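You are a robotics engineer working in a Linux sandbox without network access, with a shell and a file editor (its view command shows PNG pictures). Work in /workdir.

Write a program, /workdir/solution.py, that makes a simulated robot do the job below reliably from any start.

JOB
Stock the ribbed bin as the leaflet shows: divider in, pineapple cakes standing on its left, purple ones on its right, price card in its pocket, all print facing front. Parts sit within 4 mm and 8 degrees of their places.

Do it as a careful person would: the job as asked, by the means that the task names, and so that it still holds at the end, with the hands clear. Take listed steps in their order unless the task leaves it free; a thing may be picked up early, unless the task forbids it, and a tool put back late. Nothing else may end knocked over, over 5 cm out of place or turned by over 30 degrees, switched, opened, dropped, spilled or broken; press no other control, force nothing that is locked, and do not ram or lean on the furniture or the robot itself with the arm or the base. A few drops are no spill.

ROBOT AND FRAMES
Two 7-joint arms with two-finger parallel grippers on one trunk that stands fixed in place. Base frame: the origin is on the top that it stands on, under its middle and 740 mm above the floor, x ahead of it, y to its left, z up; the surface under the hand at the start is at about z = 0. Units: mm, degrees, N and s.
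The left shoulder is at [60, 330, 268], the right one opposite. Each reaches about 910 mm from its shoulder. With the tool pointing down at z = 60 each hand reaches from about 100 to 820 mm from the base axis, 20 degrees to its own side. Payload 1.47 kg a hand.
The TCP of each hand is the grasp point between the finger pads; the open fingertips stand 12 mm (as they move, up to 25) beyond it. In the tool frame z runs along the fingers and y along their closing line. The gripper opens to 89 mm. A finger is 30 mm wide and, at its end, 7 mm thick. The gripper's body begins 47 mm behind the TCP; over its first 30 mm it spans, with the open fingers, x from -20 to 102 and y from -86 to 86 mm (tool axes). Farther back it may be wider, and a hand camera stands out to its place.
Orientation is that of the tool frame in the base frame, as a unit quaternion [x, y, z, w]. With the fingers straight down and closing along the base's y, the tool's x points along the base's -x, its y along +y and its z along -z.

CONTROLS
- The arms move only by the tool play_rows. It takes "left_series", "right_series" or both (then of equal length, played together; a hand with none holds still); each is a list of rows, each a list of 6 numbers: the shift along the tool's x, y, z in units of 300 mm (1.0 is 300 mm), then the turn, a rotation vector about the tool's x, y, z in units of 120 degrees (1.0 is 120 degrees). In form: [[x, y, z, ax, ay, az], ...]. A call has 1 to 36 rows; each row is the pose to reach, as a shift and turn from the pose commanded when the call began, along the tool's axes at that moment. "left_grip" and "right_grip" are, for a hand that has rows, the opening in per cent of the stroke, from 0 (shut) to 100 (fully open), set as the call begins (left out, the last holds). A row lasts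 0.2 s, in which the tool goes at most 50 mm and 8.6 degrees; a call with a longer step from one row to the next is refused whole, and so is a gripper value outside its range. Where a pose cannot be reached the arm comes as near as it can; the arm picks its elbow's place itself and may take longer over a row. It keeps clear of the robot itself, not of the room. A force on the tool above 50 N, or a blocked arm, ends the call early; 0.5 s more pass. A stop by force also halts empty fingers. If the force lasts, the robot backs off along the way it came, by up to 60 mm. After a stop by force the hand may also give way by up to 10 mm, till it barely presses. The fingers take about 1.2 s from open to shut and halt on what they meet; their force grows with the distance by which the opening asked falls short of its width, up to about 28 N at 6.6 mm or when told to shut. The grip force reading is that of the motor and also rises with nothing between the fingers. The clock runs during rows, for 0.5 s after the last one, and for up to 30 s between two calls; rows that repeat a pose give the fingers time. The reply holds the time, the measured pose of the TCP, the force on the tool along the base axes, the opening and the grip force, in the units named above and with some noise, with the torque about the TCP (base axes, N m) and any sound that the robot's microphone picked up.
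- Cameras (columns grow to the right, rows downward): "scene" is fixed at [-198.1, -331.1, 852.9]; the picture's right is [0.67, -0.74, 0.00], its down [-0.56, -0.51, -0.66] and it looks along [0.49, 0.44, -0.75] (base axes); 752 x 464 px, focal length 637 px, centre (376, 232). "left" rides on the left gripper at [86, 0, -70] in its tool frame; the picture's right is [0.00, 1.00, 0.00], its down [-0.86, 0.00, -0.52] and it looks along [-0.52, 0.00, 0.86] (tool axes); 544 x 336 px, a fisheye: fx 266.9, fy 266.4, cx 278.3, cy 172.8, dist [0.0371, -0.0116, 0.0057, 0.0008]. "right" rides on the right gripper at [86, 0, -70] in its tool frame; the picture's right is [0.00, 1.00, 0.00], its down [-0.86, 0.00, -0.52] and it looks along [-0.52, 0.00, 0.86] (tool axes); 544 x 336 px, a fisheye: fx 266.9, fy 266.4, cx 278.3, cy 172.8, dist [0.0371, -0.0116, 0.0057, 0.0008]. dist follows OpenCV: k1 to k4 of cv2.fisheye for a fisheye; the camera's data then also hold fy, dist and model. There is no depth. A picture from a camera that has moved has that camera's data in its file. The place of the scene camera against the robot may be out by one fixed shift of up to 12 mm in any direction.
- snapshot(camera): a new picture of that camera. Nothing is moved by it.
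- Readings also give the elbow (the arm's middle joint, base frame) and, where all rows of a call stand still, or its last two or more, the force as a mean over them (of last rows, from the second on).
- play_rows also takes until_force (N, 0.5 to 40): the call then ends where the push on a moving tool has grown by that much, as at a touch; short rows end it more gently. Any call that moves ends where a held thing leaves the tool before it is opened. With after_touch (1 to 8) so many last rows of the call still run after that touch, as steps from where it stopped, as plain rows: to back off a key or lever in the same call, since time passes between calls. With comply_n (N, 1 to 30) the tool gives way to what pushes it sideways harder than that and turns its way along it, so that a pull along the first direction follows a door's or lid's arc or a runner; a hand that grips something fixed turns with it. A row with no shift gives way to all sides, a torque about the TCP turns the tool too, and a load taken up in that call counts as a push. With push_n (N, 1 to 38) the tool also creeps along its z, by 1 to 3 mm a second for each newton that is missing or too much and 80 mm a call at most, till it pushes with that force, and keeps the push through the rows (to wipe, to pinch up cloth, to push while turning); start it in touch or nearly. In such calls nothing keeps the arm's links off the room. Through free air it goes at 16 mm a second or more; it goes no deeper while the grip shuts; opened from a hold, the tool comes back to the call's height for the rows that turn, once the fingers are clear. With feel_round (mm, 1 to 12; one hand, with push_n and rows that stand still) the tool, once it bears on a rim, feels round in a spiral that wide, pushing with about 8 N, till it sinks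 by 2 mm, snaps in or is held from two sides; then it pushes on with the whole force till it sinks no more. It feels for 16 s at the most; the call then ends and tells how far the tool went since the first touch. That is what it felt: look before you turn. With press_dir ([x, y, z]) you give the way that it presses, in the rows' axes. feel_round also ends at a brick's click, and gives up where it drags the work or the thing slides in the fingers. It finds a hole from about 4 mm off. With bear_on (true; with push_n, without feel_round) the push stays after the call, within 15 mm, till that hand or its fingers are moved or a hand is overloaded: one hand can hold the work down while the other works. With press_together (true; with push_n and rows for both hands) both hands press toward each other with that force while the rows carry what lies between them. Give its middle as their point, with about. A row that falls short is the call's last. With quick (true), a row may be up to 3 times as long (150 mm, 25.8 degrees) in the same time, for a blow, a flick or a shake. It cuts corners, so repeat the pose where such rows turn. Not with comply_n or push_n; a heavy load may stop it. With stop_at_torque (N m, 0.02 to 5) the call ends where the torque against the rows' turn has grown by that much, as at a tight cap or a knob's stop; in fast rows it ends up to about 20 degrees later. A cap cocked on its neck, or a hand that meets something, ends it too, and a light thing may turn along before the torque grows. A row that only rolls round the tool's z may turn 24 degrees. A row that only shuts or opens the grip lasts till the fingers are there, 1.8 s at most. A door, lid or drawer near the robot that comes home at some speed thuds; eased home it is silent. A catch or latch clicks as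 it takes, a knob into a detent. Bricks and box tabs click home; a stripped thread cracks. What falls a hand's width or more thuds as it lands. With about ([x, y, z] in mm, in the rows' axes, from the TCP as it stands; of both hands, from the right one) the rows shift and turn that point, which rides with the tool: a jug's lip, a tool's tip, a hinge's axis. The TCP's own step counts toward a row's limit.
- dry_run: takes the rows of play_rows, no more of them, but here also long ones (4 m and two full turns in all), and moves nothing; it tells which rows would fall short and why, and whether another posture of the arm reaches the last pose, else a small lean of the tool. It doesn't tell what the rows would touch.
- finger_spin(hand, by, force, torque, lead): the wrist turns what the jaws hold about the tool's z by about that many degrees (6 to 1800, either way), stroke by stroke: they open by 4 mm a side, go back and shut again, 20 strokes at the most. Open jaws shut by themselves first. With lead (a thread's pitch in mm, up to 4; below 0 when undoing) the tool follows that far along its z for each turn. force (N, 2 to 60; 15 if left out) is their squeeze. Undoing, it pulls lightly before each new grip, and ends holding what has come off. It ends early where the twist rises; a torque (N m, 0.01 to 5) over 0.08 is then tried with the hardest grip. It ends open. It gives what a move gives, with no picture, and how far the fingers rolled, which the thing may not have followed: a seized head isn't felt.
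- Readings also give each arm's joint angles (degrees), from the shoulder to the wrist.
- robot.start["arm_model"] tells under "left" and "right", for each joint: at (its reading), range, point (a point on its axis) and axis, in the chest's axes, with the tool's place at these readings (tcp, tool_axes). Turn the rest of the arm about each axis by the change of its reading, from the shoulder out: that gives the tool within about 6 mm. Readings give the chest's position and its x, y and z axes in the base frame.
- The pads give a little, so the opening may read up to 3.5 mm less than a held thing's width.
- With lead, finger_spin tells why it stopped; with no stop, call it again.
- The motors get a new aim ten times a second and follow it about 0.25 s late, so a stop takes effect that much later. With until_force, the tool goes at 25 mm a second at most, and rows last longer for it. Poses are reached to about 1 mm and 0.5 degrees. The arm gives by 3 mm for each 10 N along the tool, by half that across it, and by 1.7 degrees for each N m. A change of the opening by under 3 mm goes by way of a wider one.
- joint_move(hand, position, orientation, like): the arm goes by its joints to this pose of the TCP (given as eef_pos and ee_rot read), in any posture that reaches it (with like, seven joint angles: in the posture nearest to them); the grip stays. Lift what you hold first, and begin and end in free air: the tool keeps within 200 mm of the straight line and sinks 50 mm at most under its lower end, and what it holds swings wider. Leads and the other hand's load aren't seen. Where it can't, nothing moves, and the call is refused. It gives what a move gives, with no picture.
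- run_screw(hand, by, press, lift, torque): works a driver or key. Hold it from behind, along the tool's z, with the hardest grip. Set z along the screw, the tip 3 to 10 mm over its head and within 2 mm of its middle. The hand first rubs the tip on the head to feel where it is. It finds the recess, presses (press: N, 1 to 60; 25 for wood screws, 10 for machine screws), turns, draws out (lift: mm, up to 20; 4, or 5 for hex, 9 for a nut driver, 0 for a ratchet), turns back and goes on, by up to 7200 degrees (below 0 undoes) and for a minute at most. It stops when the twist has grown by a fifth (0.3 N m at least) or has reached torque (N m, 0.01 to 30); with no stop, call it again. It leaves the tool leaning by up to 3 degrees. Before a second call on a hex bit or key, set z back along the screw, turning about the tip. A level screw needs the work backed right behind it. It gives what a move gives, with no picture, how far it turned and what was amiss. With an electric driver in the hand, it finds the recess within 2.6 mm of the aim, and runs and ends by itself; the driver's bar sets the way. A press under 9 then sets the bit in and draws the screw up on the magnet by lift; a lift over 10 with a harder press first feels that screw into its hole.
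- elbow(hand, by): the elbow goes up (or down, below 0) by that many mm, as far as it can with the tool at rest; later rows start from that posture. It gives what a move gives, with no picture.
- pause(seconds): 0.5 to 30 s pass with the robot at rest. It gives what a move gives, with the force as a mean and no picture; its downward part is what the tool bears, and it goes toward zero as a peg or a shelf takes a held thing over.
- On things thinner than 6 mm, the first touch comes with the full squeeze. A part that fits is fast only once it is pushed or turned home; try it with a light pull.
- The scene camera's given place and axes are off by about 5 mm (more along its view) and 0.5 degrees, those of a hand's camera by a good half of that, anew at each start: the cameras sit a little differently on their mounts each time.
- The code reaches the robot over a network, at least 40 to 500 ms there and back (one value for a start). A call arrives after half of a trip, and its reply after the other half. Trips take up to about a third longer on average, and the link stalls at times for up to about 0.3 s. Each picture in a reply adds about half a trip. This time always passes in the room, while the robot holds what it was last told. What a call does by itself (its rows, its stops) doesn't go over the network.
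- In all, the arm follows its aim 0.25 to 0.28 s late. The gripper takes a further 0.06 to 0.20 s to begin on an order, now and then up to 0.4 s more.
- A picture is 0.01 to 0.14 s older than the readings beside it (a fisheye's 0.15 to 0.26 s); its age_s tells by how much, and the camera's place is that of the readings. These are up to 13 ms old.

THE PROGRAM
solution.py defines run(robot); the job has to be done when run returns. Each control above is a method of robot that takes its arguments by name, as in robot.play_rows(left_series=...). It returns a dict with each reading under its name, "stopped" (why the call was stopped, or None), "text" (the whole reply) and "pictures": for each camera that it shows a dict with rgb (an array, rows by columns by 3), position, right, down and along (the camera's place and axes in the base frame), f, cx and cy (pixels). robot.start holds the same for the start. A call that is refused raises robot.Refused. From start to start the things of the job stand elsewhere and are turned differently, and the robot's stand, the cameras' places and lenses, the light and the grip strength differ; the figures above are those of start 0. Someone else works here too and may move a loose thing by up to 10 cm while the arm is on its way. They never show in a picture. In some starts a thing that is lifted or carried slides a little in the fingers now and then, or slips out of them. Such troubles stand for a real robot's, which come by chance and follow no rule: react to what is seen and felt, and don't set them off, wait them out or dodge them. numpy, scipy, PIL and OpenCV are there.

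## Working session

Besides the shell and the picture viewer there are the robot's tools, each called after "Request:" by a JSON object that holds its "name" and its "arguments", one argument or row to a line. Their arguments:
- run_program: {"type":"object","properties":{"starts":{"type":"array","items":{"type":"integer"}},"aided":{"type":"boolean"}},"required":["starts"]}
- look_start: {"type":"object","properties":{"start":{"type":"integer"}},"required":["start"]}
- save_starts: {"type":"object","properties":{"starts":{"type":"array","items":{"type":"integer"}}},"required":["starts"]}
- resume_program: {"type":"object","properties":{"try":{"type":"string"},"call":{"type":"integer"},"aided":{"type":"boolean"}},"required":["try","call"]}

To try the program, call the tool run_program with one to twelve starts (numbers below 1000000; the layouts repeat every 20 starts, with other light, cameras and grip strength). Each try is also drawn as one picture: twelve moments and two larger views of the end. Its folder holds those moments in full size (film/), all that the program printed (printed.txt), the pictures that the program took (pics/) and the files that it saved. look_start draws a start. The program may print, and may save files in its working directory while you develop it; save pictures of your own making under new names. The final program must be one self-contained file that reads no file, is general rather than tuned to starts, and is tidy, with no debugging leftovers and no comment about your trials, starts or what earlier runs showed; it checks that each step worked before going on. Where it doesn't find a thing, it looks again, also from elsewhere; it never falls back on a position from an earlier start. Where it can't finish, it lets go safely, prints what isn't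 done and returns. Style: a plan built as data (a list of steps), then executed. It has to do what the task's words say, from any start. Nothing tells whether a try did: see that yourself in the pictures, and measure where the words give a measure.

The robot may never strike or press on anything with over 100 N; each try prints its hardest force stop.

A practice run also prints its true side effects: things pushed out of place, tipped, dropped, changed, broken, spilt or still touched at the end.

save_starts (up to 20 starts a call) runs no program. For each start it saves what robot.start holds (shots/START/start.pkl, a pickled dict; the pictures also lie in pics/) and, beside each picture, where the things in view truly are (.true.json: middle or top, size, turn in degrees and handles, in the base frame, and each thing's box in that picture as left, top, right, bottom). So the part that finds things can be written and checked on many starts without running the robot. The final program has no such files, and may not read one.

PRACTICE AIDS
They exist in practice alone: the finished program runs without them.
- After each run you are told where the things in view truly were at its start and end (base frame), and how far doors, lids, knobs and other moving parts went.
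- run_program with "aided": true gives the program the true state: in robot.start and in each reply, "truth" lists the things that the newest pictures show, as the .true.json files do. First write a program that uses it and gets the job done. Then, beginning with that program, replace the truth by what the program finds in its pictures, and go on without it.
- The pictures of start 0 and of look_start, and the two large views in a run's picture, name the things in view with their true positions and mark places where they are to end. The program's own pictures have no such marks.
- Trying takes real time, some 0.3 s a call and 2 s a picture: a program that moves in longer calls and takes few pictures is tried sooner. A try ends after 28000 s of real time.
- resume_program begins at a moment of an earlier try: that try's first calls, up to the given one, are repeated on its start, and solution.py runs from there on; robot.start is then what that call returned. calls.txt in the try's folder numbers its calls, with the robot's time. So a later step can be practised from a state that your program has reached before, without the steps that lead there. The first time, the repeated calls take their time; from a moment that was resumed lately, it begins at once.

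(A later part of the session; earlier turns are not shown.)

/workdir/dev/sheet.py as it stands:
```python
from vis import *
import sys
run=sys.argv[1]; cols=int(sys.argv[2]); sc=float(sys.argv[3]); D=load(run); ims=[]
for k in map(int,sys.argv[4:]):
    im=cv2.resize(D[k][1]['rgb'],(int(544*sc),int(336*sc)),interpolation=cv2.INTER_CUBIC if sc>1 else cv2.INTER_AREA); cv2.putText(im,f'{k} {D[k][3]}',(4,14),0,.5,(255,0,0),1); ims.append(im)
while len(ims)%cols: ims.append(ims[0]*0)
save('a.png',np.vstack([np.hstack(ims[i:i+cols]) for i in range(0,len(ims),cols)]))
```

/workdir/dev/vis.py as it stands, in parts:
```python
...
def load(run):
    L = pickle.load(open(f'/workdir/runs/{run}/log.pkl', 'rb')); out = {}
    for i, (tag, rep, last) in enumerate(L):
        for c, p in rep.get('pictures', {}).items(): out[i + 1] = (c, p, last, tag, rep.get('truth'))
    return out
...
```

```bash
cd /workdir/dev; python - <<'E'
import pickle,numpy as np
from scipy.spatial.transform import Rotation as Rot
S=pickle.load(open('../shots/0/start.pkl','rb'))
for h in('left','right'): print(h,S['arm_model'][h])
for i in range(20):
    S=pickle.load(open(f'../shots/{i}/start.pkl','rb')); print(i,*[(np.round(S[h+'_eef_pos']).astype(int).tolist(),np.round(S[h+'_joint angles']).astype(int).tolist()) for h in('left','right')], S['left_ee_rot'], S['right_ee_rot'])
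E
```

```text
left {'at': [-91.64, -17.18, 25.49, 117.67, 7.46, 78.03, 111.29], 'range': [[-175.0, 175.0], [-116.0, 118.0], [-175.0, 175.0], [-3.0, 181.0], [-175.0, 175.0], [-95.0, 178.0], [-175.0, 175.0]], 'point': [[60.0, 330.0, 0.0], [60.0, 330.0, 0.0], [62.5, 243.5, 280.0], [83.8, 289.4, 294.0], [220.6, 612.8, 298.1], [220.6, 612.8, 298.1], [248.2, 683.6, 201.0]], 'axis': [[0.0, 0.0, -1.0], [-0.9996, -0.0286, 0.0], [-0.0085, 0.2953, -0.9554], [-0.9141, 0.3851, 0.1271], [-0.3552, -0.9115, 0.2075], [-0.9318, 0.3631, 0.0001], [0.0001, 0.0001, 1.0]], 'slides': [False, False, False, False, False, False, False], 'tcp': [248.1, 683.6, 51.2], 'tool_axes': [[-1.0, 0.0001, 0.0001], [0.0001, 1.0, -0.0001], [-0.0001, -0.0001, -1.0]]}
right {'at': [27.92, 4.22, 9.09, 100.15, -0.69, 75.68, -142.86], 'range': [[-175.0, 175.0], [-116.0, 118.0], [-175.0, 175.0], [-3.0, 181.0], [-175.0, 175.0], [-95.0, 178.0], [-175.0, 175.0]], 'point': [[60.0, -330.0, 0.0], [60.0, -330.0, 0.0], [79.1, -319.9, 292.2], [120.9, -288.4, 288.4], [401.2, -77.1, 278.8], [401.2, -77.1, 278.8], [461.7, -31.1, 181.8]], 'axis': [[0.0, 0.0, 1.0], [-0.4683, 0.8836, 0.0], [0.0651, 0.0345, 0.9973], [-0.6016, 0.7987, 0.0116], [0.7722, 0.5853, -0.2473], [-0.6041, 0.7969, 0.0], [0.0, 0.0, -1.0]], 'slides': [False, False, False, False, False, False, False], 'tcp': [461.7, -31.1, 32.0], 'tool_axes': [[-1.0, -0.0004, 0.0], [-0.0004, 1.0, 0.0], [0.0, 0.0, -1.0]]}
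0 ([248, 684, 319], [-92, -17, 26, 118, 8, 78, 111]) ([462, -31, 300], [28, 4, 9, 100, -1, 76, -143]) [0.0, 1.0, 0.0, 0.0] [0.0, 1.0, 0.0, 0.0]
1 ([350, 409, 326], [-47, -39, 22, 132, 14, 85, 150]) ([523, 23, 280], [21, 22, 20, 81, -8, 78, -138]) [0.0, 1.0, 0.0, 0.0] [0.0, 1.0, 0.0, 0.0]
2 ([351, 173, 331], [62, -33, -25, 127, -13, 84, -138]) ([409, -216, 264], [78, -35, -49, 131, -27, 76, -138]) [0.0, 1.0, 0.0, 0.0] [-0.001, 1.0, 0.0, 0.0]
3 ([230, 693, 291], [-69, -15, 4, 122, 1, 73, 114]) ([390, -38, 312], [38, -8, 4, 111, 0, 76, -139]) [0.0, 1.0, 0.0, 0.0] [0.0, 1.0, 0.0, 0.0]
4 ([420, 438, 325], [-31, -20, 12, 121, 4, 79, 159]) ([507, -35, 324], [11, 12, 26, 87, -5, 82, -143]) [0.0, 1.0, 0.0, 0.0] [0.0, 1.0, 0.0, 0.0]
5 ([400, 354, 283], [-56, -37, 40, 132, 24, 79, 153]) ([462, 37, 263], [36, 13, 7, 95, -2, 72, -136]) [0.0, 1.0, 0.0, 0.0] [0.0, 1.0, 0.0, 0.0]
6 ([423, 482, 294], [-28, -17, 5, 123, 2, 74, 156]) ([570, -56, 262], [4, 23, 31, 84, -12, 76, -144]) [0.0, 1.0, 0.0, 0.0] [0.0, 1.0, 0.0, 0.0]
7 ([553, 359, 263], [102, -36, -87, 105, -36, 80, -157]) ([452, -99, 263], [26, -4, 4, 116, 0, 68, -150]) [-0.001, 1.0, 0.0, 0.0] [0.0, 1.0, 0.0, 0.0]
8 ([384, 513, 314], [-44, -21, 12, 124, 5, 77, 146]) ([463, -3, 296], [27, 8, 13, 96, -2, 76, -140]) [0.0, 1.0, 0.0, 0.0] [0.0, 1.0, 0.0, 0.0]
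9 ([393, 469, 363], [-6, -23, -13, 117, -5, 86, 162]) ([389, 46, 293], [44, 4, 5, 102, 0, 74, -131]) [0.0, 1.0, 0.0, 0.0] [0.0, 1.0, 0.0, 0.0]
10 ([457, 450, 286], [-24, -12, 7, 120, 2, 72, 162]) ([463, -11, 288], [37, 7, 2, 99, 0, 74, -141]) [0.0, 1.0, 0.0, 0.0] [0.0, 1.0, 0.0, 0.0]
11 ([404, 225, 307], [82, -40, -48, 125, -29, 85, -135]) ([440, -143, 281], [84, -18, -52, 119, -15, 73, -141]) [-0.001, 1.0, 0.0, 0.001] [0.0, 1.0, 0.0, 0.0]
12 ([344, 310, 342], [56, -48, -32, 130, -23, 94, -148]) ([460, -53, 273], [29, 2, 6, 107, 0, 71, -145]) [0.0, 1.0, 0.0, 0.0] [0.0, 1.0, 0.0, 0.0]
13 ([422, 189, 278], [39, -18, -15, 126, -5, 71, -154]) ([349, -177, 331], [61, -33, -24, 127, -13, 84, -138]) [0.0, 1.0, 0.0, 0.0] [0.0, 1.0, 0.0, 0.0]
14 ([73, 730, 274], [-89, -15, 1, 125, 0, 70, 92]) ([391, 12, 321], [42, -1, 4, 102, 0, 78, -134]) [0.0, 1.0, 0.0, 0.0] [0.0, 1.0, 0.0, 0.0]
15 ([371, 447, 310], [-34, -29, 11, 130, 5, 78, 154]) ([385, 69, 348], [46, 8, 5, 88, -1, 84, -129]) [0.0, 1.0, 0.0, 0.0] [0.0, 1.0, 0.0, 0.0]
16 ([410, 342, 317], [-59, -37, 42, 125, 24, 85, 154]) ([391, -16, 361], [39, -4, 4, 99, 0, 84, -137]) [0.0, 1.0, 0.0, 0.0] [0.0, 1.0, 0.0, 0.0]
17 ([314, 422, 370], [-53, -43, 20, 127, 14, 94, 143]) ([390, 32, 358], [44, 3, 4, 92, 0, 85, -132]) [0.0, 1.0, 0.0, 0.0] [0.0, 1.0, 0.0, 0.0]
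18 ([427, 493, 285], [-52, -16, 25, 123, 7, 72, 150]) ([462, 34, 265], [35, 13, 8, 95, -2, 72, -136]) [0.0, 1.0, 0.0, 0.0] [0.0, 1.0, 0.0, 0.0]
19 ([439, 246, 304], [71, -28, -47, 122, -21, 79, -149]) ([439, -146, 275], [83, -18, -51, 120, -15, 72, -142]) [0.0, 1.0, 0.0, 0.0] [0.0, 1.0, 0.0, 0.0]
```

```bash
cd /workdir/dev; cat > t8.py <<'E'
import pickle,numpy as np,sys
from scipy.spatial.transform import Rotation as Rot
L=pickle.load(open(f'../runs/{sys.argv[1]}/log.pkl','rb')); h=sys.argv[2]; prev=None
for i,(tag,r,last) in enumerate(L[:int(sys.argv[3])]):
    q=np.array(last[h+'_joint angles'])
    if prev is None or abs(q-prev).max()>25:
        R=Rot.from_quat(last[h+'_ee_rot']).as_matrix(); p=np.array(last[h+'_eef_pos'])
        print(i+1,tag,np.round(p).astype(int).tolist(),'yaw',round(np.degrees(np.arctan2(-R[0,1],R[1,1]))),'az',round(np.degrees(np.arctan2(p[1]-(330 if h=='left' else -330),p[0]-60))),np.round(q).astype(int).tolist(),np.round(last[h+'_elbow']).astype(int).tolist()); prev=q
E
python t8.py 009_start0 left 200; echo; python t8.py 009_start118 left 20; echo; python t8.py 009_start215 right 200
```

```text
1  [248, 684, 319] yaw 0 az 62 [-92, -17, 26, 118, 8, 78, 111] [83, 290, 562]
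4  [330, 381, 300] yaw -158 az 11 [-24, -62, 12, 155, 9, 66, 4] [-150, 226, 453]
8  [268, 110, 231] yaw -90 az -47 [-33, -71, 58, 137, 43, 97, 91] [-138, 148, 391]
10  [268, 109, 230] yaw 180 az -47 [-7, -60, 46, 150, 37, 73, 15] [-169, 263, 444]
12  [269, 109, 230] yaw 90 az -47 [14, -43, 23, 152, 26, 66, -68] [-105, 352, 516]
14 park [379, 622, 292] yaw -130 az 42 [-48, -9, 5, 116, 1, 73, 7] [67, 331, 564]
24 hover [285, 426, 147] yaw 180 az 23 [-32, -43, 9, 166, 8, 57, -29] [-75, 236, 518]
31 carry [264, 111, 204] yaw 171 az -47 [-8, -50, 46, 149, 35, 74, 6] [-132, 262, 484]
40 hover [373, 324, 145] yaw 90 az -1 [-8, -25, 9, 155, 5, 49, -93] [-14, 311, 558]
47 carry [253, 194, 200] yaw 82 az -35 [9, -53, 23, 160, 18, 72, -80] [-146, 342, 481]
55 down [285, 325, 89] yaw 90 az -1 [-4, -39, 8, 175, 7, 44, -94] [-85, 313, 528]
59 carry [278, 177, 202] yaw -115 az -35 [-32, -70, 50, 152, 46, 89, 55] [-144, 155, 401]
68 hover [243, 312, 200] yaw 106 az -6 [-1, -65, 5, 166, 5, 79, -74] [-184, 318, 438]
72 down [240, 325, 89] yaw 90 az -1 [25, -64, -36, 181, -36, 64, -64] [-150, 463, 433]
76 carry [191, 177, 200] yaw 81 az -50 [52, -59, -2, 164, -2, 75, -47] [-74, 508, 465]
79 insert [190, 176, 84] yaw 81 az -50 [52, -47, -3, 180, -3, 47, -47] [-49, 468, 507]
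83 park [378, 620, 288] yaw -130 az 42 [-3, -11, -36, 117, -7, 73, 14] [43, 360, 564]
160 hover [329, 324, 142] yaw 90 az -1 [30, -39, -30, 162, -22, 56, -71] [-61, 430, 524]
167 carry [173, 70, 202] yaw 81 az -66 [57, -37, 9, 154, 6, 63, -38] [-22, 440, 531]
170 insert [174, 70, 85] yaw 81 az -66 [56, -22, 11, 165, 7, 37, -38] [17, 376, 560]
174  [173, 70, 200] yaw 81 az -67 [56, -37, 9, 154, 6, 63, -38] [-24, 440, 535]
175 park [379, 620, 289] yaw -130 az 42 [-5, -11, -34, 117, -7, 73, 14] [43, 359, 564]

1  [346, 308, 346] yaw 0 az -4 [56, -47, -31, 129, -23, 94, -148] [-21, 496, 499]
4  [331, 380, 299] yaw -81 az 11 [128, -108, -23, 126, -52, 157, -175] [255, 549, 228]
9  [328, 149, 230] yaw -110 az -34 [167, -114, -36, 129, -71, 156, -175] [342, 365, 191]

1  [330, -200, 300] yaw -158 az 26 [1, -58, 18, 152, 20, 64, -15] [-160, -316, 467]
7 park [380, -480, 291] yaw 180 az -25 [-23, -24, -2, 130, -1, 74, -24] [-8, -304, 560]
15  [287, 188, 230] yaw 180 az 66 [-55, -33, 111, 98, 24, 66, 52] [1, -160, 507]
17  [287, 188, 230] yaw -90 az 66 [-70, -17, 129, 104, 22, 57, -39] [56, -206, 538]
19  [287, 188, 230] yaw 0 az 66 [-90, -26, 146, 86, 23, 79, -128] [91, -163, 514]
21 park [369, -393, 282] yaw -156 az -12 [-142, 44, 143, 137, -25, 80, -10] [-57, -464, 508]
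84 hover [377, -44, 144] yaw -90 az 42 [-98, 2, 141, 134, -2, 48, -46] [95, -307, 562]
91 carry [254, 250, 200] yaw -102 az 72 [-86, -32, 150, 82, 16, 70, -16] [73, -133, 493]
99 hover [292, -45, 144] yaw -90 az 51 [-84, 18, 135, 145, -16, 50, -26] [103, -379, 560]
106 carry [222, 205, 201] yaw -100 az 73 [-75, -23, 142, 97, 16, 66, -18] [52, -178, 522]
111 hover [426, -48, 146] yaw -90 az 38 [-91, -7, 128, 126, 7, 50, -58] [104, -266, 552]
118 carry [277, 136, 200] yaw -102 az 65 [-76, -13, 138, 110, 9, 61, -20] [70, -222, 547]
126 hover [336, -44, 144] yaw -90 az 46 [-80, 11, 127, 139, -12, 49, -34] [106, -351, 560]
133 carry [319, 126, 201] yaw -102 az 60 [-77, -16, 133, 107, 13, 62, -27] [68, -206, 539]
141 hover [249, -37, 201] yaw 98 az 57 [-86, 27, 146, 143, -17, 61, 154] [96, -423, 550]
153 park [380, -480, 291] yaw -180 az -25 [-101, 82, 131, 123, -58, 118, 33] [42, -615, 339]
180 hover [311, -147, 125] yaw -180 az 36 [-78, 60, 124, 169, -83, 70, 103] [149, -558, 443]
187 carry [146, 196, 179] yaw -102 az 81 [-4, 20, 84, 133, -54, 22, 43] [171, -289, 542]
194  [287, 188, 240] yaw -180 az 66 [25, 23, 57, 99, -42, 70, 95] [168, -229, 527]
196 park [383, -479, 292] yaw -180 az -25 [-3, -25, -18, 130, -8, 75, -18] [-21, -343, 555]
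```

```bash
cd /workdir/dev; python - <<'E'
import pickle,numpy as np
L=pickle.load(open('../runs/010_start215/log.pkl','rb'))
for i,(tag,r,last) in enumerate(L[:30]):
    if 'right_eef_pos' in r: print(i+1,tag,r['time'],r['right_eef_pos'],r['right_finger_gap'],r['right_gripper_force'],r['right_wrist_force'],[(t['centre'][0],t['centre'][2],t['tilt']) for t in r['truth'] if 'pack' in t['name'] and t['centre'][1]<100 and t['centre'][0]>360],[l[:90] for l in r['text'].split('\n') if not l.startswith(('left','right','time','chest'))])
E
python sheet.py 010_start215 2 1.3 3 29 38 46
```

```text
1  3.0 [422.8, -45.7, 300.0] 40.3 0.0 [0.6, 0.7, 0.2] [(379.0, 45.0, 90), (423.0, 45.0, 90)] []
2  5.3 [423.2, -44.3, 139.4] 40.3 0.0 [-0.9, 0.4, -0.3] [(379.0, 45.0, 90), (423.0, 45.0, 90)] []
4  7.8 [423.3, -45.8, 104.2] 40.3 0.1 [0.5, -0.2, -0.3] [(379.0, 45.0, 90), (423.0, 45.0, 90)] []
5 grip 9.7 [423.3, -44.8, 106.2] 0.0 19.9 [0.1, 0.1, 3.3] [(379.0, 45.0, 90), (423.0, 45.0, 89)] []
6 grip 11.4 [422.9, -45.4, 103.9] 37.9 0.2 [0.3, 0.0, -0.9] [(379.0, 45.0, 90), (422.0, 45.0, 94)] []
7  12.7 [422.9, -45.4, 101.6] 37.9 0.0 [-0.6, -0.4, -0.1] [(379.0, 45.0, 90), (422.0, 45.0, 94)] []
8 grip 14.4 [424.6, -44.1, 106.1] 0.0 19.5 [0.1, 0.4, 6.9] [(379.0, 45.0, 90), (424.0, 45.0, 89)] []
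9 grip 16.4 [424.7, -44.2, 106.0] 38.1 0.1 [-0.2, -1.3, -0.2] [(379.0, 45.0, 90), (422.0, 45.0, 92)] []
10  17.7 [423.3, -45.1, 98.2] 38.1 0.0 [0.4, 0.4, -0.5] [(379.0, 45.0, 90), (422.0, 45.0, 92)] []
11 grip 19.2 [425.6, -42.3, 106.2] 0.0 20.7 [-0.6, -0.8, 13.5] [(379.0, 45.0, 90), (424.0, 45.0, 89)] []
12 grip 21.2 [425.8, -42.1, 106.1] 38.1 0.1 [0.1, 0.1, 0.2] [(379.0, 45.0, 90), (422.0, 45.0, 94)] []
13  22.5 [422.9, -44.7, 95.1] 38.1 0.0 [0.4, -0.3, -0.8] [(379.0, 45.0, 90), (422.0, 45.0, 94)] []
14 grip 24.0 [424.7, -41.8, 105.9] 0.0 19.7 [-5.4, -1.3, 19.0] [(379.0, 45.0, 90), (424.0, 45.0, 89)] []
15 grip 26.0 [424.8, -41.9, 105.7] 38.0 0.1 [-0.3, 0.2, -0.2] [(379.0, 45.0, 90), (422.0, 45.0, 93)] []
16  27.3 [423.0, -45.2, 92.2] 38.0 0.0 [0.3, 0.0, -0.4] [(379.0, 45.0, 90), (422.0, 45.0, 93)] []
17 grip 28.8 [425.3, -42.6, 103.5] 14.1 25.2 [-4.9, -1.8, 19.2] [(379.0, 45.0, 90), (424.0, 45.0, 88)] []
18 grip 31.2 [426.1, -41.9, 106.2] 38.0 0.1 [-0.2, 0.5, 0.3] [(379.0, 45.0, 90), (422.0, 45.0, 90)] []
19  32.5 [423.2, -44.9, 88.7] 38.0 0.1 [0.0, 0.3, 1.1] [(378.0, 45.0, 92), (422.0, 45.0, 90)] []
20 grip 33.8 [423.2, -44.9, 88.8] 30.0 26.3 [-0.2, -0.6, -0.2] [(378.0, 45.0, 92), (423.0, 45.0, 89)] []
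21 grip 35.1 [423.2, -44.9, 88.7] 38.0 0.1 [1.4, -0.1, -0.8] [(378.0, 45.0, 92), (424.0, 45.0, 87)] []
22  36.3 [423.8, -44.8, 87.4] 37.7 0.1 [2.1, 0.7, 2.2] [(378.0, 45.0, 92), (424.0, 45.0, 87)] []
23 grip 37.6 [422.5, -44.7, 85.6] 30.2 26.0 [0.3, -0.1, 0.0] [(378.0, 45.0, 92), (423.0, 45.0, 90)] []
24 grip 38.9 [422.7, -44.7, 85.7] 38.2 0.0 [1.0, 0.0, -0.5] [(377.0, 45.0, 96), (423.0, 45.0, 90)] []
25  40.6 [422.3, -44.3, 128.8] 38.2 0.1 [-0.7, -0.6, -0.6] [(378.0, 45.0, 96), (423.0, 45.0, 90)] []
26  42.9 [334.6, -45.3, 106.9] 36.8 0.0 [0.3, -0.2, 0.5] [(378.0, 45.0, 96), (423.0, 45.0, 90)] []
27  45.0 [334.7, -45.3, 88.8] 36.8 0.1 [0.0, -1.3, 0.6] [(380.0, 45.0, 90), (423.0, 45.0, 90)] []
28  46.1 [334.7, -45.2, 88.4] 36.8 0.1 [-0.3, -0.5, 0.6] [(380.0, 45.0, 90), (423.0, 45.0, 90)] ['stopped in row 2 (right hand): the force on the tool changed by as much as was asked; the ']
30  48.1 [335.3, -44.7, 131.1] 36.8 0.0 [-0.1, 0.7, -0.4] [(380.0, 45.0, 90), (423.0, 45.0, 90)] []
```

View /workdir/v/a.png

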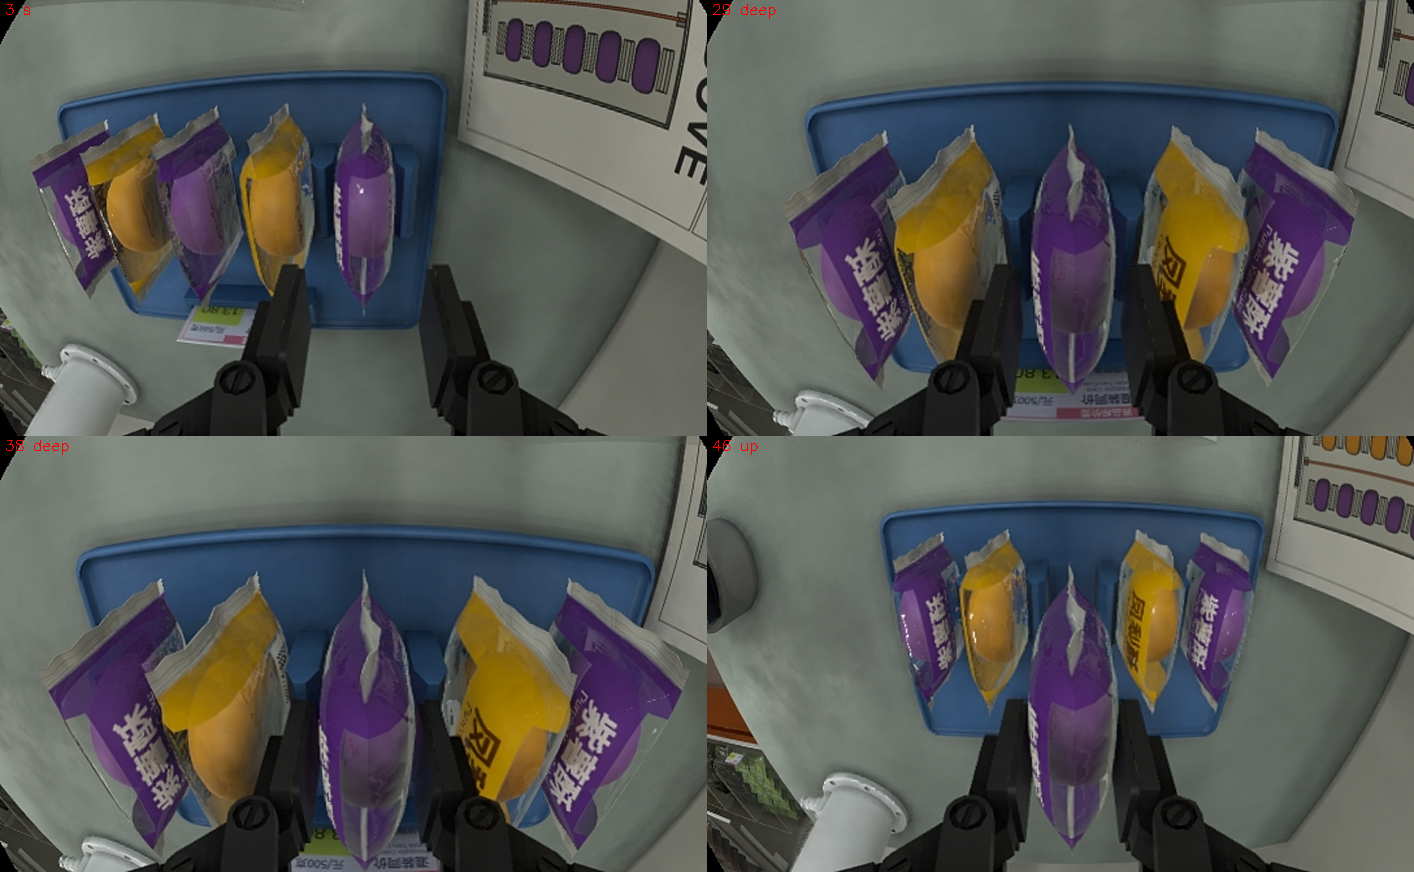

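```bash
cd /workdir/dev; cat > aided2.py <<'E'
import itertools, pickle, re
import numpy as np
from scipy.spatial.transform import Rotation as Rot

def rz(d): return Rot.from_euler('z', d, degrees=True).as_matrix()
def tool(a): return Rot.from_euler('ZYX', [a[0], 180 + a[1], 0], degrees=True).as_matrix()
def wrap(a): return (a + 180) % 360 - 180
def at(p, z): return np.r_[p[:2], z]
SH = {'left': np.array([60, 330.]), 'right': np.array([60, -330.])}
PARK = {'left': ((310, 560, 270), (-140, 0)), 'right': ((370, -450, 270), (-200, 0))}
LOG = []
class Arm:
    def __init__(s, robot, h):
        s.r, s.h, s.last = robot, h, robot.start
        s.p, s.R = s.meas()
    def meas(s): return np.array(s.last[s.h + '_eef_pos'], float), Rot.from_quat(s.last[s.h + '_ee_rot']).as_matrix()
    def az(s, p): d = np.array(p[:2]) - SH[s.h]; return np.degrees(np.arctan2(d[1], d[0]))
    def j7(s, p, a): return wrap(s.az(p - 250 * tool(a)[:, 2]) - a[0] - 180)
    def swing(s, p, a, tag=''):
        p = np.array(p, float); R = tool(a); m = 1 if s.h == 'right' else -1
        like = [m * s.az(p - 250 * R[:, 2]), -25, 0, 140, 0, 65, m * s.j7(p, a)]; t0 = LOG[-1][2]['time'] if LOG else 0
        try: r = s.r.joint_move(hand=s.h, position=p.tolist(), orientation=Rot.from_matrix(R).as_quat().tolist(), like=[float(x) for x in like])
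        except s.r.Refused as e: print('    REFUSED', tag, p, a, str(e)[:200]); return False
        s.last = r; LOG.append((tag, r, r)); mp, mR = s.meas()
        if VERB: print('      jm', tag, np.round(mp - p, 1), np.round(Rot.from_matrix(mR @ R.T).as_rotvec(degrees=True), 1), np.round(r[s.h + '_joint angles']).astype(int).tolist(), round(r['time'] - t0, 1))
        if r['stopped']: s.p, s.R = mp, mR; print('   ', len(LOG), tag, 'at', mp, 'STOP', r['stopped'][:100]); return False
        s.p, s.R = p, R; return True
    def rows(s, way, pace, fine):
        P, p0, R0 = [], s.p, s.R
        for p, R in way:
            p = np.array(p, float); v = Rot.from_matrix(R0.T @ R).as_rotvec(degrees=True)
            n = int(max(1, np.ceil(np.linalg.norm(p - p0) / pace), np.ceil(np.linalg.norm(v) / 6)))
            P += [(p0 + (p - p0) * k / n, R0 @ Rot.from_rotvec(v * k / n, degrees=True).as_matrix()) for k in range(1, n + 1)]; p0, R0 = p, R
        if fine:
            q = P[-2][0] if len(P) > 1 else s.p; d = np.linalg.norm(p0 - q)
            P[-1:] = [(p0 + (q - p0) * t / d, R0) for t in (12, 5, 2, .5) if t < d * .7] + [P[-1]]
        return [np.r_[s.R.T @ (p - s.p) / 300, Rot.from_matrix(s.R.T @ R).as_rotvec(degrees=True) / 120].tolist() for p, R in P]
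    def go(s, way, a=None, grip=None, pace=40, fine=False, tag='', **kw):
        R1 = s.R if a is None else tool(a)
        if grip is not None: kw[s.h + '_grip'] = float(np.clip(grip / .888, 0, 100))
        s.last = r = s.r.play_rows(**{s.h + '_series': s.rows([(p, R1) for p in way], pace, fine)}, **kw); LOG.append((tag, r, r))
        p, R = s.meas(); short = 'out of reach' in r['text']
        if r['stopped'] or short:
            s.p = p; s.R = R if short or 'changed' not in r['stopped'] else R1
            if short or 'changed' not in r['stopped']: print('   ', len(LOG), tag, 'at', p, 'STOP', (r['stopped'] or '')[:100], [l[:200] for l in r['text'].split('\n') if 'out of reach' in l])
            return False
        tp = np.array(way[-1], float); s.p, s.R = tp + (p - tp) * (.5 if fine else 0), R1
        return True
    def grip(s, g):
        s.last = r = s.r.play_rows(**{s.h + '_series': [[0.] * 6], s.h + '_grip': float(g / .888)}); LOG.append(('grip', r, r))
        return r[s.h + '_finger_gap']
    def snap(s, tag):
        r = s.r.snapshot(camera=s.h); LOG.append((tag, r, s.last)); return r
    @property
    def gap(s): return s.last[s.h + '_finger_gap']
VERB = True
def run(robot):
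    try: job(robot)
    finally: pickle.dump(LOG, open('log.pkl', 'wb')); print('end\n' * 400)

def job(robot):
    A = {h: Arm(robot, h) for h in SH}; seen = {}
    def truth():
        for _, r, _ in LOG[::-1]:
            if 'truth' in r: return r['truth']
    def thing(name, near=None):
        c = [t for t in truth() if name in t['name']]
        if not c: return seen[name]
        seen[name] = t = min(c, key=lambda t: np.linalg.norm(np.array(t['centre']) - (near if near is not None else 0)))
        return t
    def binp():
        t = thing('ribbed'); y = t['yaw'] + 90; return np.r_[t['centre'][:2], 0] + rz(y) @ [8.5, 0, 0], y
    def park(h): A[h].swing(*PARK[h], tag='park')
    park('right'); A['left'].swing((300, 400, 290), (-180, 25), 'over'); A['left'].snap('over'); park('left')
    A['right'].swing((300, -180, 290), (-180, 25), 'over'); A['right'].snap('over'); LOG.append(('scene', robot.snapshot(camera='scene'), A['right'].last))
    for h in ('right', 'left'):
        a = A[h]; T = np.array(thing('blue' if h == 'right' else 'brown')['centre']) + [0, 35 if h == 'right' else -35, 0]
        y = -90 if h == 'right' else -270
        for dx in (-60, 70): a.swing(at(T + [dx, 0, 0], 200), (y, 0), 'tray'); a.snap('tray')
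        C, Y = binp()
        for yaw in (-90, -170, -20) if h == 'right' else (-340, -190, -270):
            a.swing(at(C, 200), (yaw, 10), 'cal'); a.snap('cal')
        if h == 'right': park(h)
    active = 'left'; allp = {}
    for _, r, _ in LOG:
        for t in r.get('truth', []):
            if 'pack' in t['name']: allp[tuple(np.round(np.array(t['centre']) / 3))] = t
    packs = list(allp.values()); print(len(packs), 'packs')
    C, Y = binp(); steps = [('divider', 'left', None, (-4, 0, 48))]
    for kind, col in (('pineapple', 54), ('purple', -54)):
        ps = sorted([t for t in packs if kind in t['name']], key=lambda t: -t['centre'][0])[:5]
        hs = ['left' if t['centre'][1] > C[1] else 'right' for t in ps]
        def cost(h, k):
            q = (C + rz(Y) @ [k * 44 - 88, col, 0])[:2]; r = np.linalg.norm(q - SH[h]); o = np.linalg.norm(q - SH['left' if h == 'right' else 'right'])
            return max(0, 230 - r) ** 2 + max(0, r - 600) ** 2 + max(0, 230 - o) ** 2 + r * r * 1e-4
        best = min(itertools.permutations(range(5)), key=lambda m: sum(cost(h, k) for h, k in zip(hs, m)))
        steps += sorted([(kind, h, np.array(t['centre']), (k * 44 - 88, col, 41)) for t, h, k in zip(ps, hs, best)], key=lambda s: (s[1] == 'right') == (kind == 'pineapple'))
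    steps.append(('card', 'right', None, (-139.3, 0, 65))); steps = [s + (0,) for s in steps]
    while steps:
        kind, h, near, dest, tries = steps.pop(0); a = A[h]
        if h != active: park(active); active = h
        half = {'divider': 44, 'card': 27}.get(kind, 37); gap = {'divider': 22, 'card': 18}.get(kind, 34); up = {'divider': 36, 'card': 30}.get(kind, 30); H = 130 + half + up
        def poses(side, lean, off):
            t = thing(kind, near); C, Y = binp(); c = np.array(t['centre']); f = t['yaw'] - (90 if kind != 'divider' else 0)
            g = Y + 180 if kind != 'divider' else f + (Y - 90 - f + 90) % 180 - 90
            u = up + lean / 5
            return c + rz(f) @ [0, off, u], (f + side, lean), C + rz(Y) @ dest + rz(g) @ [0, off, u], (g + side, lean)
        def pref(o):
            p, pa, q, qa = poses(*o); r = lambda p, an, hh=h: np.linalg.norm((p - 250 * tool(an)[:, 2])[:2] - SH[hh]); oh = 'left' if h == 'right' else 'right'
            return o[1] * 5 + max(abs(a.j7(p, pa)), abs(a.j7(q, qa))) + 20 * (max(0, 190 - r(p, pa)) + max(0, 190 - r(q, qa)) + max(0, 225 - r(q, qa, oh))) + (np.linalg.norm(q[:2] - SH[h]) * .1 if kind == 'card' else 0)
        o = min([(sd, ln, off) for ln in (0, 15, 30) for off in ((22, -22) if kind == 'card' else (0,)) for sd in (90, -90)], key=pref)
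        p, pa, q, qa = poses(*o); print(kind, h, near, dest, o, np.round(pa), np.round(qa), 't', a.last['time'])
        if not a.swing(at(p, 190), pa, 'pre'): continue
        a.go([at(p, 150)], grip=gap, fine=True); a.snap('hover ' + kind)
        p1 = p; p, pa, q, qa = poses(*o)
        if np.linalg.norm(p - p1) > 3: print('    MOVED', p1, p); a.go([at(p, 150)], pa, fine=True)
        a.go([at(p, p[2] + 38)], pa, pace=15, fine=True)
        a.go([p], pace=5, until_force=6, tag='down'); dz0 = a.meas()[0][2] - p[2]
        a.grip(0); a.snap('grasp ' + kind)
        def inhand():
            t = thing(kind, a.meas()[0] - [0, 0, up]); return np.round(rz(np.degrees(np.arctan2(-a.R[0, 1], a.R[1, 1]))).T @ (t['centre'] - a.meas()[0]), 1), t['tilt'], a.gap
        i0 = inhand()
        ok = a.go([at(p, p[2] + 50), at(p, H)], pace=20, tag='lift'); il = inhand(); a.snap('lifted ' + kind)
        ok = ok and a.gap > .8 and a.swing(at(q, H), qa, 'carry')
        i1 = inhand(); a.snap('held ' + kind); print('    inhand dz %.1f' % dz0, *i0, '|', *il, '|', *i1, 'SLID' if np.abs(i1[0] - i0[0]).max() > 2.5 else '')
        if not ok or a.gap < .8:
            LOG.append(('lost', robot.snapshot(camera='scene'), a.last)); t = thing(kind, a.meas()[0] - [0, 0, 100]); print('    LOST', t)
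            if np.linalg.norm(np.array(t['centre']) - p) < 45 and tries < 2: steps.insert(0, (kind, h, near, dest, tries + 1))
            if a.gap < .8: continue
            return
        C, Y = binp(); B = rz(Y); c = C + B @ dest
        if np.linalg.norm((c - q)[:2]) > 30: print('    BIN MOVED', c, q)
        qa = (qa[0] + (Y - qa[0] + 45) % 90 - 45, qa[1]); q = c - rz(qa[0]) @ (i1[0] * [1, 0, 1])
        if kind == 'divider':
            a.go([q + B @ [-4, 0, 120], q + B @ [-4, 0, 72], q + B @ [.8, 0, 66]], qa, pace=10, fine=True); a.snap('enter ' + kind)
        elif kind == 'card': a.go([at(q, H), q + [0, 0, 32]], qa, pace=15, fine=True); a.snap('enter ' + kind)
        else: a.go([q + [0, 0, 108]], qa, pace=15, fine=True)
        i2 = inhand(); end = q - [0, 0, 3]
        if half == 37 and dest[0] > 80: end[2] = max(end[2], 86)
        a.go([end], pace=5, until_force=6, tag='insert'); dz = a.meas()[0][2] - q[2]; i3 = inhand()
        a.grip(34 if half == 37 else 12)
        a.go([at(a.p, a.p[2] + 30), at(a.p, 170)], pace=20, fine=True); a.snap('placed ' + kind)
        C1, Y1 = binp(); t = thing(kind, c); print('    before', *i2, '|', *i3, 'dz %.1f' % dz, 'off', np.round(rz(Y1).T @ (t['centre'] - C1) - dest, 1), t['yaw'], t['tilt'], 'bin moved', np.round(C1 - C, 1)[:2], Y1 - Y)
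    C, Y = binp(); a.go([at(a.p, 200)], grip=88); a.swing(at(C, 230), (-150, 20)); a.snap('final'); park(active)
E
cp aided2.py ../solution.py
```

```text
(no output)
```

Request:
{"name": "run_program", "arguments": {
  "starts": [215,0],
  "aided": true
}}

```text
start 215: the program ran to its end; ended at 207 s after 133 calls; force stops 0; side effects: face pine is still touched; picture: runs/011_start215/film.png
truly, at the start (base frame, mm): ribbed cake bin middle [279.0, 190.0, 53.0], turned -102.0 degrees; bin divider middle [335.0, 526.0, 52.0], turned -90.0 degrees; sleeved price card middle [335.0, -145.0, 37.0], turned -180.0 degrees; purple yam cake pack middle [247.0, 425.0, 45.0], turned -90.0 degrees; pineapple cake pack middle [291.0, 425.0, 45.0], turned -90.0 degrees; pineapple cake pack middle [335.0, 425.0, 45.0], turned 90.0 degrees; purple yam cake pack middle [379.0, 425.0, 45.0], turned -90.0 degrees; pineapple cake pack middle [423.0, 425.0, 45.0], turned -90.0 degrees; purple yam cake pack middle [247.0, -45.0, 45.0], turned 90.0 degrees; pineapple cake pack middle [291.0, -45.0, 45.0], turned -90.0 degrees; purple yam cake pack middle [335.0, -45.0, 45.0], turned -90.0 degrees; pineapple cake pack middle [379.0, -45.0, 45.0], turned -90.0 degrees; purple yam cake pack middle [423.0, -45.0, 45.0], turned -90.0 degrees; brown cake tray middle [335.0, 460.0, 23.0], turned -90.0 degrees; blue cake tray middle [335.0, -80.0, 23.0], turned -90.0 degrees; cake display leaflet middle [576.0, 190.0, 133.0], turned -90.0 degrees
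truly, at the end (base frame, mm): ribbed cake bin middle [280.0, 190.0, 53.0], turned -102.0 degrees; bin divider middle [284.0, 189.0, 48.0], turned -102.0 degrees; sleeved price card middle [335.0, -145.0, 37.0], turned -180.0 degrees; purple yam cake pack middle [245.0, 425.0, 45.0], turned -90.0 degrees; pineapple cake pack middle [385.0, 223.0, 41.0], turned -102.0 degrees; pineapple cake pack middle [341.0, 232.0, 41.0], turned -102.0 degrees; purple yam cake pack middle [380.0, 425.0, 45.0], turned -90.0 degrees; pineapple cake pack middle [301.0, 240.0, 41.0], turned -102.0 degrees; purple yam cake pack middle [246.0, -45.0, 45.0], turned 90.0 degrees; pineapple cake pack middle [290.0, -45.0, 161.0], turned -90.0 degrees; purple yam cake pack middle [336.0, -45.0, 45.0], turned -90.0 degrees; pineapple cake pack middle [257.0, 252.0, 41.0], turned -102.0 degrees; purple yam cake pack middle [424.0, -45.0, 45.0], turned -90.0 degrees; blue cake tray middle [335.0, -80.0, 23.0], turned -90.0 degrees; brown cake tray middle [335.0, 460.0, 23.0], turned -90.0 degrees; cake display leaflet middle [576.0, 190.0, 133.0], turned -90.0 degrees
ht hand): the held thing left the tool; the commanded pose is now the measured  []
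    inhand dz 4.8 [  0.3  -0.3 -41. ] 90 30.0 | [  -1.1   -0.6 -136.7] 94 0.1 | [  -1.1   -0.6 -136.7] 94 0.1 SLID
    LOST {'name': 'pineapple cake pack', 'centre': [290.0, -44.0, 45.0], 'size': [96.0, 74.0, 30.0], 'yaw': -90.0, 'tilt': 94, 'foot_top_z': [7.0, 83.0]}
pineapple right [291. -45.  45.] (-88, 54, 41) (90, 30, 0) [-90.  30.] [258.  30.] t 194.4
      jm pre [-0.2 -0.4  0.1] [ 0.1 -0.1 -0. ] [51, -31, -8, 160, 32, 34, -71] 1.8
    REFUSED carry [213.46449705 259.34894986 197.        ] (258.0, 30) it found no way there; nothing moved
    inhand dz 0.2 [  0.5  -0.  -36.3] 91 29.9 | [  0.2   0.1 -35.9] 91 29.9 | [  0.2   0.1 -35.9] 91 29.9 
    LOST {'name': 'pineapple cake pack', 'centre': [290.0, -45.0, 161.0], 'size': [96.0, 74.0, 30.0], 'yaw': -90.0, 'tilt': 91, 'foot_top_z': [123.0, 198.0]}
end
end
end
end
end
end
end
end
end
end
end
end
end
end
end
end
end
end
end
end
end
end
end
end
end
end
end
end
end
end
end
end
end
end
end
end
end
end
end
end
end
end
end
end
end
end
end
end
end
end
end
end
end
end
end
end
end
end
end
end
end
end
end
end
end
end
end
end
end
end
end
end
end
end
end
end
end
end
end
end
end
end
end
end
end
end
end
end
end
end
end
end
end
end
end
end
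end
end
end
end
end
end
end
end
end
end
end
end
end
end
end
end
end
end
end
end
end
end
end
end
end
end
end
end
end
end
end
end
end
end
end
end
end
end
end
end
end
end
end
end
end
end
end
end
end
end
end
end
end
end
end
end
end
end
end
end
end
end
end
end
end
end
end
end
end
end
end
end
end
end
end
end
end
end
end
end
end
end
end
end
end
end
end
end
end
end
end
end
end
end
end
end
end
end
end
end
end
end
end
end
end
end
end
end
end
end
end
end
end
end
end
end
end
end
end
end
end
end
end
end
end
end
end
end
end
end
end
end
end
end
end
end
end
end
end
end
end
end
end
end
end
end
end
end
end
end
end
end
end
end
end
end
end
end
end
end
end
end
end
end
end
end
end
end
end
end
end
end
end
end
end
end
end
end
end
end
end
end
end
end
end
end
end
end
end
end
end
end
end
end
end
end
end
end
end
end
end
end
end
end
end
end
end
end
end
end
end
end
end
end
end
end
end
end
end
end
end
end
end
end
end
end
end
end
end
end
end
end
end
end
end
end
end
end
end
end
end
end
end
end
end
end
end
end
end
end
end
end
end
end
end
end
end
end
end
end
end
end
end
end
end
end
end
end
end
end
end
end
end
end
end
end
end
end
end
end
end
end
end
end
end
end
end
end
end
end
end
end
end
end
end
end
end
end
end
end
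end
end
end
end

start 0: the program ran to its end; ended at 416 s after 220 calls; force stops 0; side effects: face card is still touched; picture: runs/011_start0/film.png
truly, at the start (base frame, mm): ribbed cake bin middle [260.0, 111.0, 53.0], turned -99.0 degrees; bin divider middle [285.0, 426.0, 52.0], turned -90.0 degrees; sleeved price card middle [285.0, -245.0, 37.0], turned -180.0 degrees; purple yam cake pack middle [197.0, 325.0, 45.0], turned -90.0 degrees; pineapple cake pack middle [241.0, 325.0, 45.0], turned -90.0 degrees; pineapple cake pack middle [285.0, 325.0, 45.0], turned 90.0 degrees; purple yam cake pack middle [329.0, 325.0, 45.0], turned -90.0 degrees; pineapple cake pack middle [373.0, 325.0, 45.0], turned -90.0 degrees; purple yam cake pack middle [197.0, -145.0, 45.0], turned 90.0 degrees; pineapple cake pack middle [241.0, -145.0, 45.0], turned -90.0 degrees; purple yam cake pack middle [285.0, -145.0, 45.0], turned -90.0 degrees; pineapple cake pack middle [329.0, -145.0, 45.0], turned -90.0 degrees; purple yam cake pack middle [373.0, -145.0, 45.0], turned -90.0 degrees; cake display leaflet middle [526.0, 90.0, 133.0], turned -90.0 degrees; blue cake tray middle [285.0, -180.0, 23.0], turned -90.0 degrees
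truly, at the end (base frame, mm): ribbed cake bin middle [261.0, 111.0, 53.0], turned -99.0 degrees; bin divider middle [265.0, 110.0, 48.0], turned -99.0 degrees; sleeved price card middle [286.0, -247.0, 159.0], turned 180.0 degrees; purple yam cake pack middle [219.0, 64.0, 41.0], turned -99.0 degrees; pineapple cake pack middle [190.0, 176.0, 41.0], turned -99.0 degrees; pineapple cake pack middle [276.0, 163.0, 41.0], turned -99.0 degrees; purple yam cake pack middle [173.0, 70.0, 41.0], turned -99.0 degrees; pineapple cake pack middle [235.0, 169.0, 41.0], turned -99.0 degrees; purple yam cake pack middle [347.0, 42.0, 41.0], turned -99.0 degrees; pineapple cake pack middle [364.0, 148.0, 41.0], turned -99.0 degrees; purple yam cake pack middle [304.0, 49.0, 41.0], turned -99.0 degrees; pineapple cake pack middle [320.0, 158.0, 41.0], turned -99.0 degrees; purple yam cake pack middle [262.0, 56.0, 41.0], turned -99.0 degrees; blue cake tray middle [285.0, -180.0, 23.0], turned -90.0 degrees; brown cake tray middle [285.0, 360.0, 23.0], turned -90.0 degrees; cake display leaflet middle [526.0, 90.0, 133.0], turned -90.0 degrees
  0.3] [-0.2  0.   0.2] [55, -8, 14, 130, -12, 84, 154] 3.0
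    inhand dz -0.4 [  0.5  -0.3 -36. ] 91 30.1 | [  0.8  -0.4 -35.5] 91 30.1 | [  1.3  -0.4 -36.3] 91 30.1 
    before [  0.4   0.3 -35.5] 91 30.1 | [  1.1  -0.2 -35.9] 90 30.1 dz -0.4 off [1.4 1.  0. ] -99.0 88 bin moved [0. 0.] 0.0
      jm park [-0.3  0.1 -0.3] [ 0.  -0.  -0.2] [-43, -27, 0, 136, 0, 71, -3] 4.7
card right None (-139.3, 0, 65) (90, 0, 22) [-180.    0.] [261.   0.] t 335.3
      jm pre [-0.6  0.8  0.2] [-0.2 -0.1 -0. ] [22, -53, 1, 164, 1, 69, 22] 2.0
    REFUSED carry [128.36880682 109.73248453 187.        ] (261.0, 0) it found no way there; nothing moved
    inhand dz -0.6 [-22.4  -0.3 -29.4] 0 1.7 | [-22.5  -0.1 -29.7] 0 1.7 | [-22.5  -0.1 -29.7] 0 1.7 
    LOST {'name': 'sleeved price card', 'centre': [286.0, -247.0, 159.0], 'size': [90.0, 2.0, 54.0], 'yaw': 180.0, 'tilt': 0, 'foot_top_z': [132.0, 186.0]}
end
end
end
end
end
end
end
end
end
end
end
end
end
end
end
end
end
end
end
end
end
end
end
end
end
end
end
end
end
end
end
end
end
end
end
end
end
end
end
end
end
end
end
end
end
end
end
end
end
end
end
end
end
end
end
end
end
end
end
end
end
end
end
end
end
end
end
end
end
end
end
end
end
end
end
end
end
end
end
end
end
end
end
end
end
end
end
end
end
end
end
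end
end
end
end
end
end
end
end
end
end
end
end
end
end
end
end
end
end
end
end
end
end
end
end
end
end
end
end
end
end
end
end
end
end
end
end
end
end
end
end
end
end
end
end
end
end
end
end
end
end
end
end
end
end
end
end
end
end
end
end
end
end
end
end
end
end
end
end
end
end
end
end
end
end
end
end
end
end
end
end
end
end
end
end
end
end
end
end
end
end
end
end
end
end
end
end
end
end
end
end
end
end
end
end
end
end
end
end
end
end
end
end
end
end
end
end
end
end
end
end
end
end
end
end
end
end
end
end
end
end
end
end
end
end
end
end
end
end
end
end
end
end
end
end
end
end
end
end
end
end
end
end
end
end
end
end
end
end
end
end
end
end
end
end
end
end
end
end
end
end
end
end
end
end
end
end
end
end
end
end
end
end
end
end
end
end
end
end
end
end
end
end
end
end
end
end
end
end
end
end
end
end
end
end
end
end
end
end
end
end
end
end
end
end
end
end
end
end
end
end
end
end
end
end
end
end
end
end
end
end
end
end
end
end
end
end
end
end
end
end
end
end
end
end
end
end
end
end
end
end
end
end
end
end
end
end
end
end
end
end
end
end
end
end
end
end
end
end
end
end
end
end
end
end
end
end
end
end
end
end
end
end
end
end
end
end
end
end
end
end
end
end
end
end
end
end
end
end
end
end
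end
end
end
end
end
end
end
end
end
```

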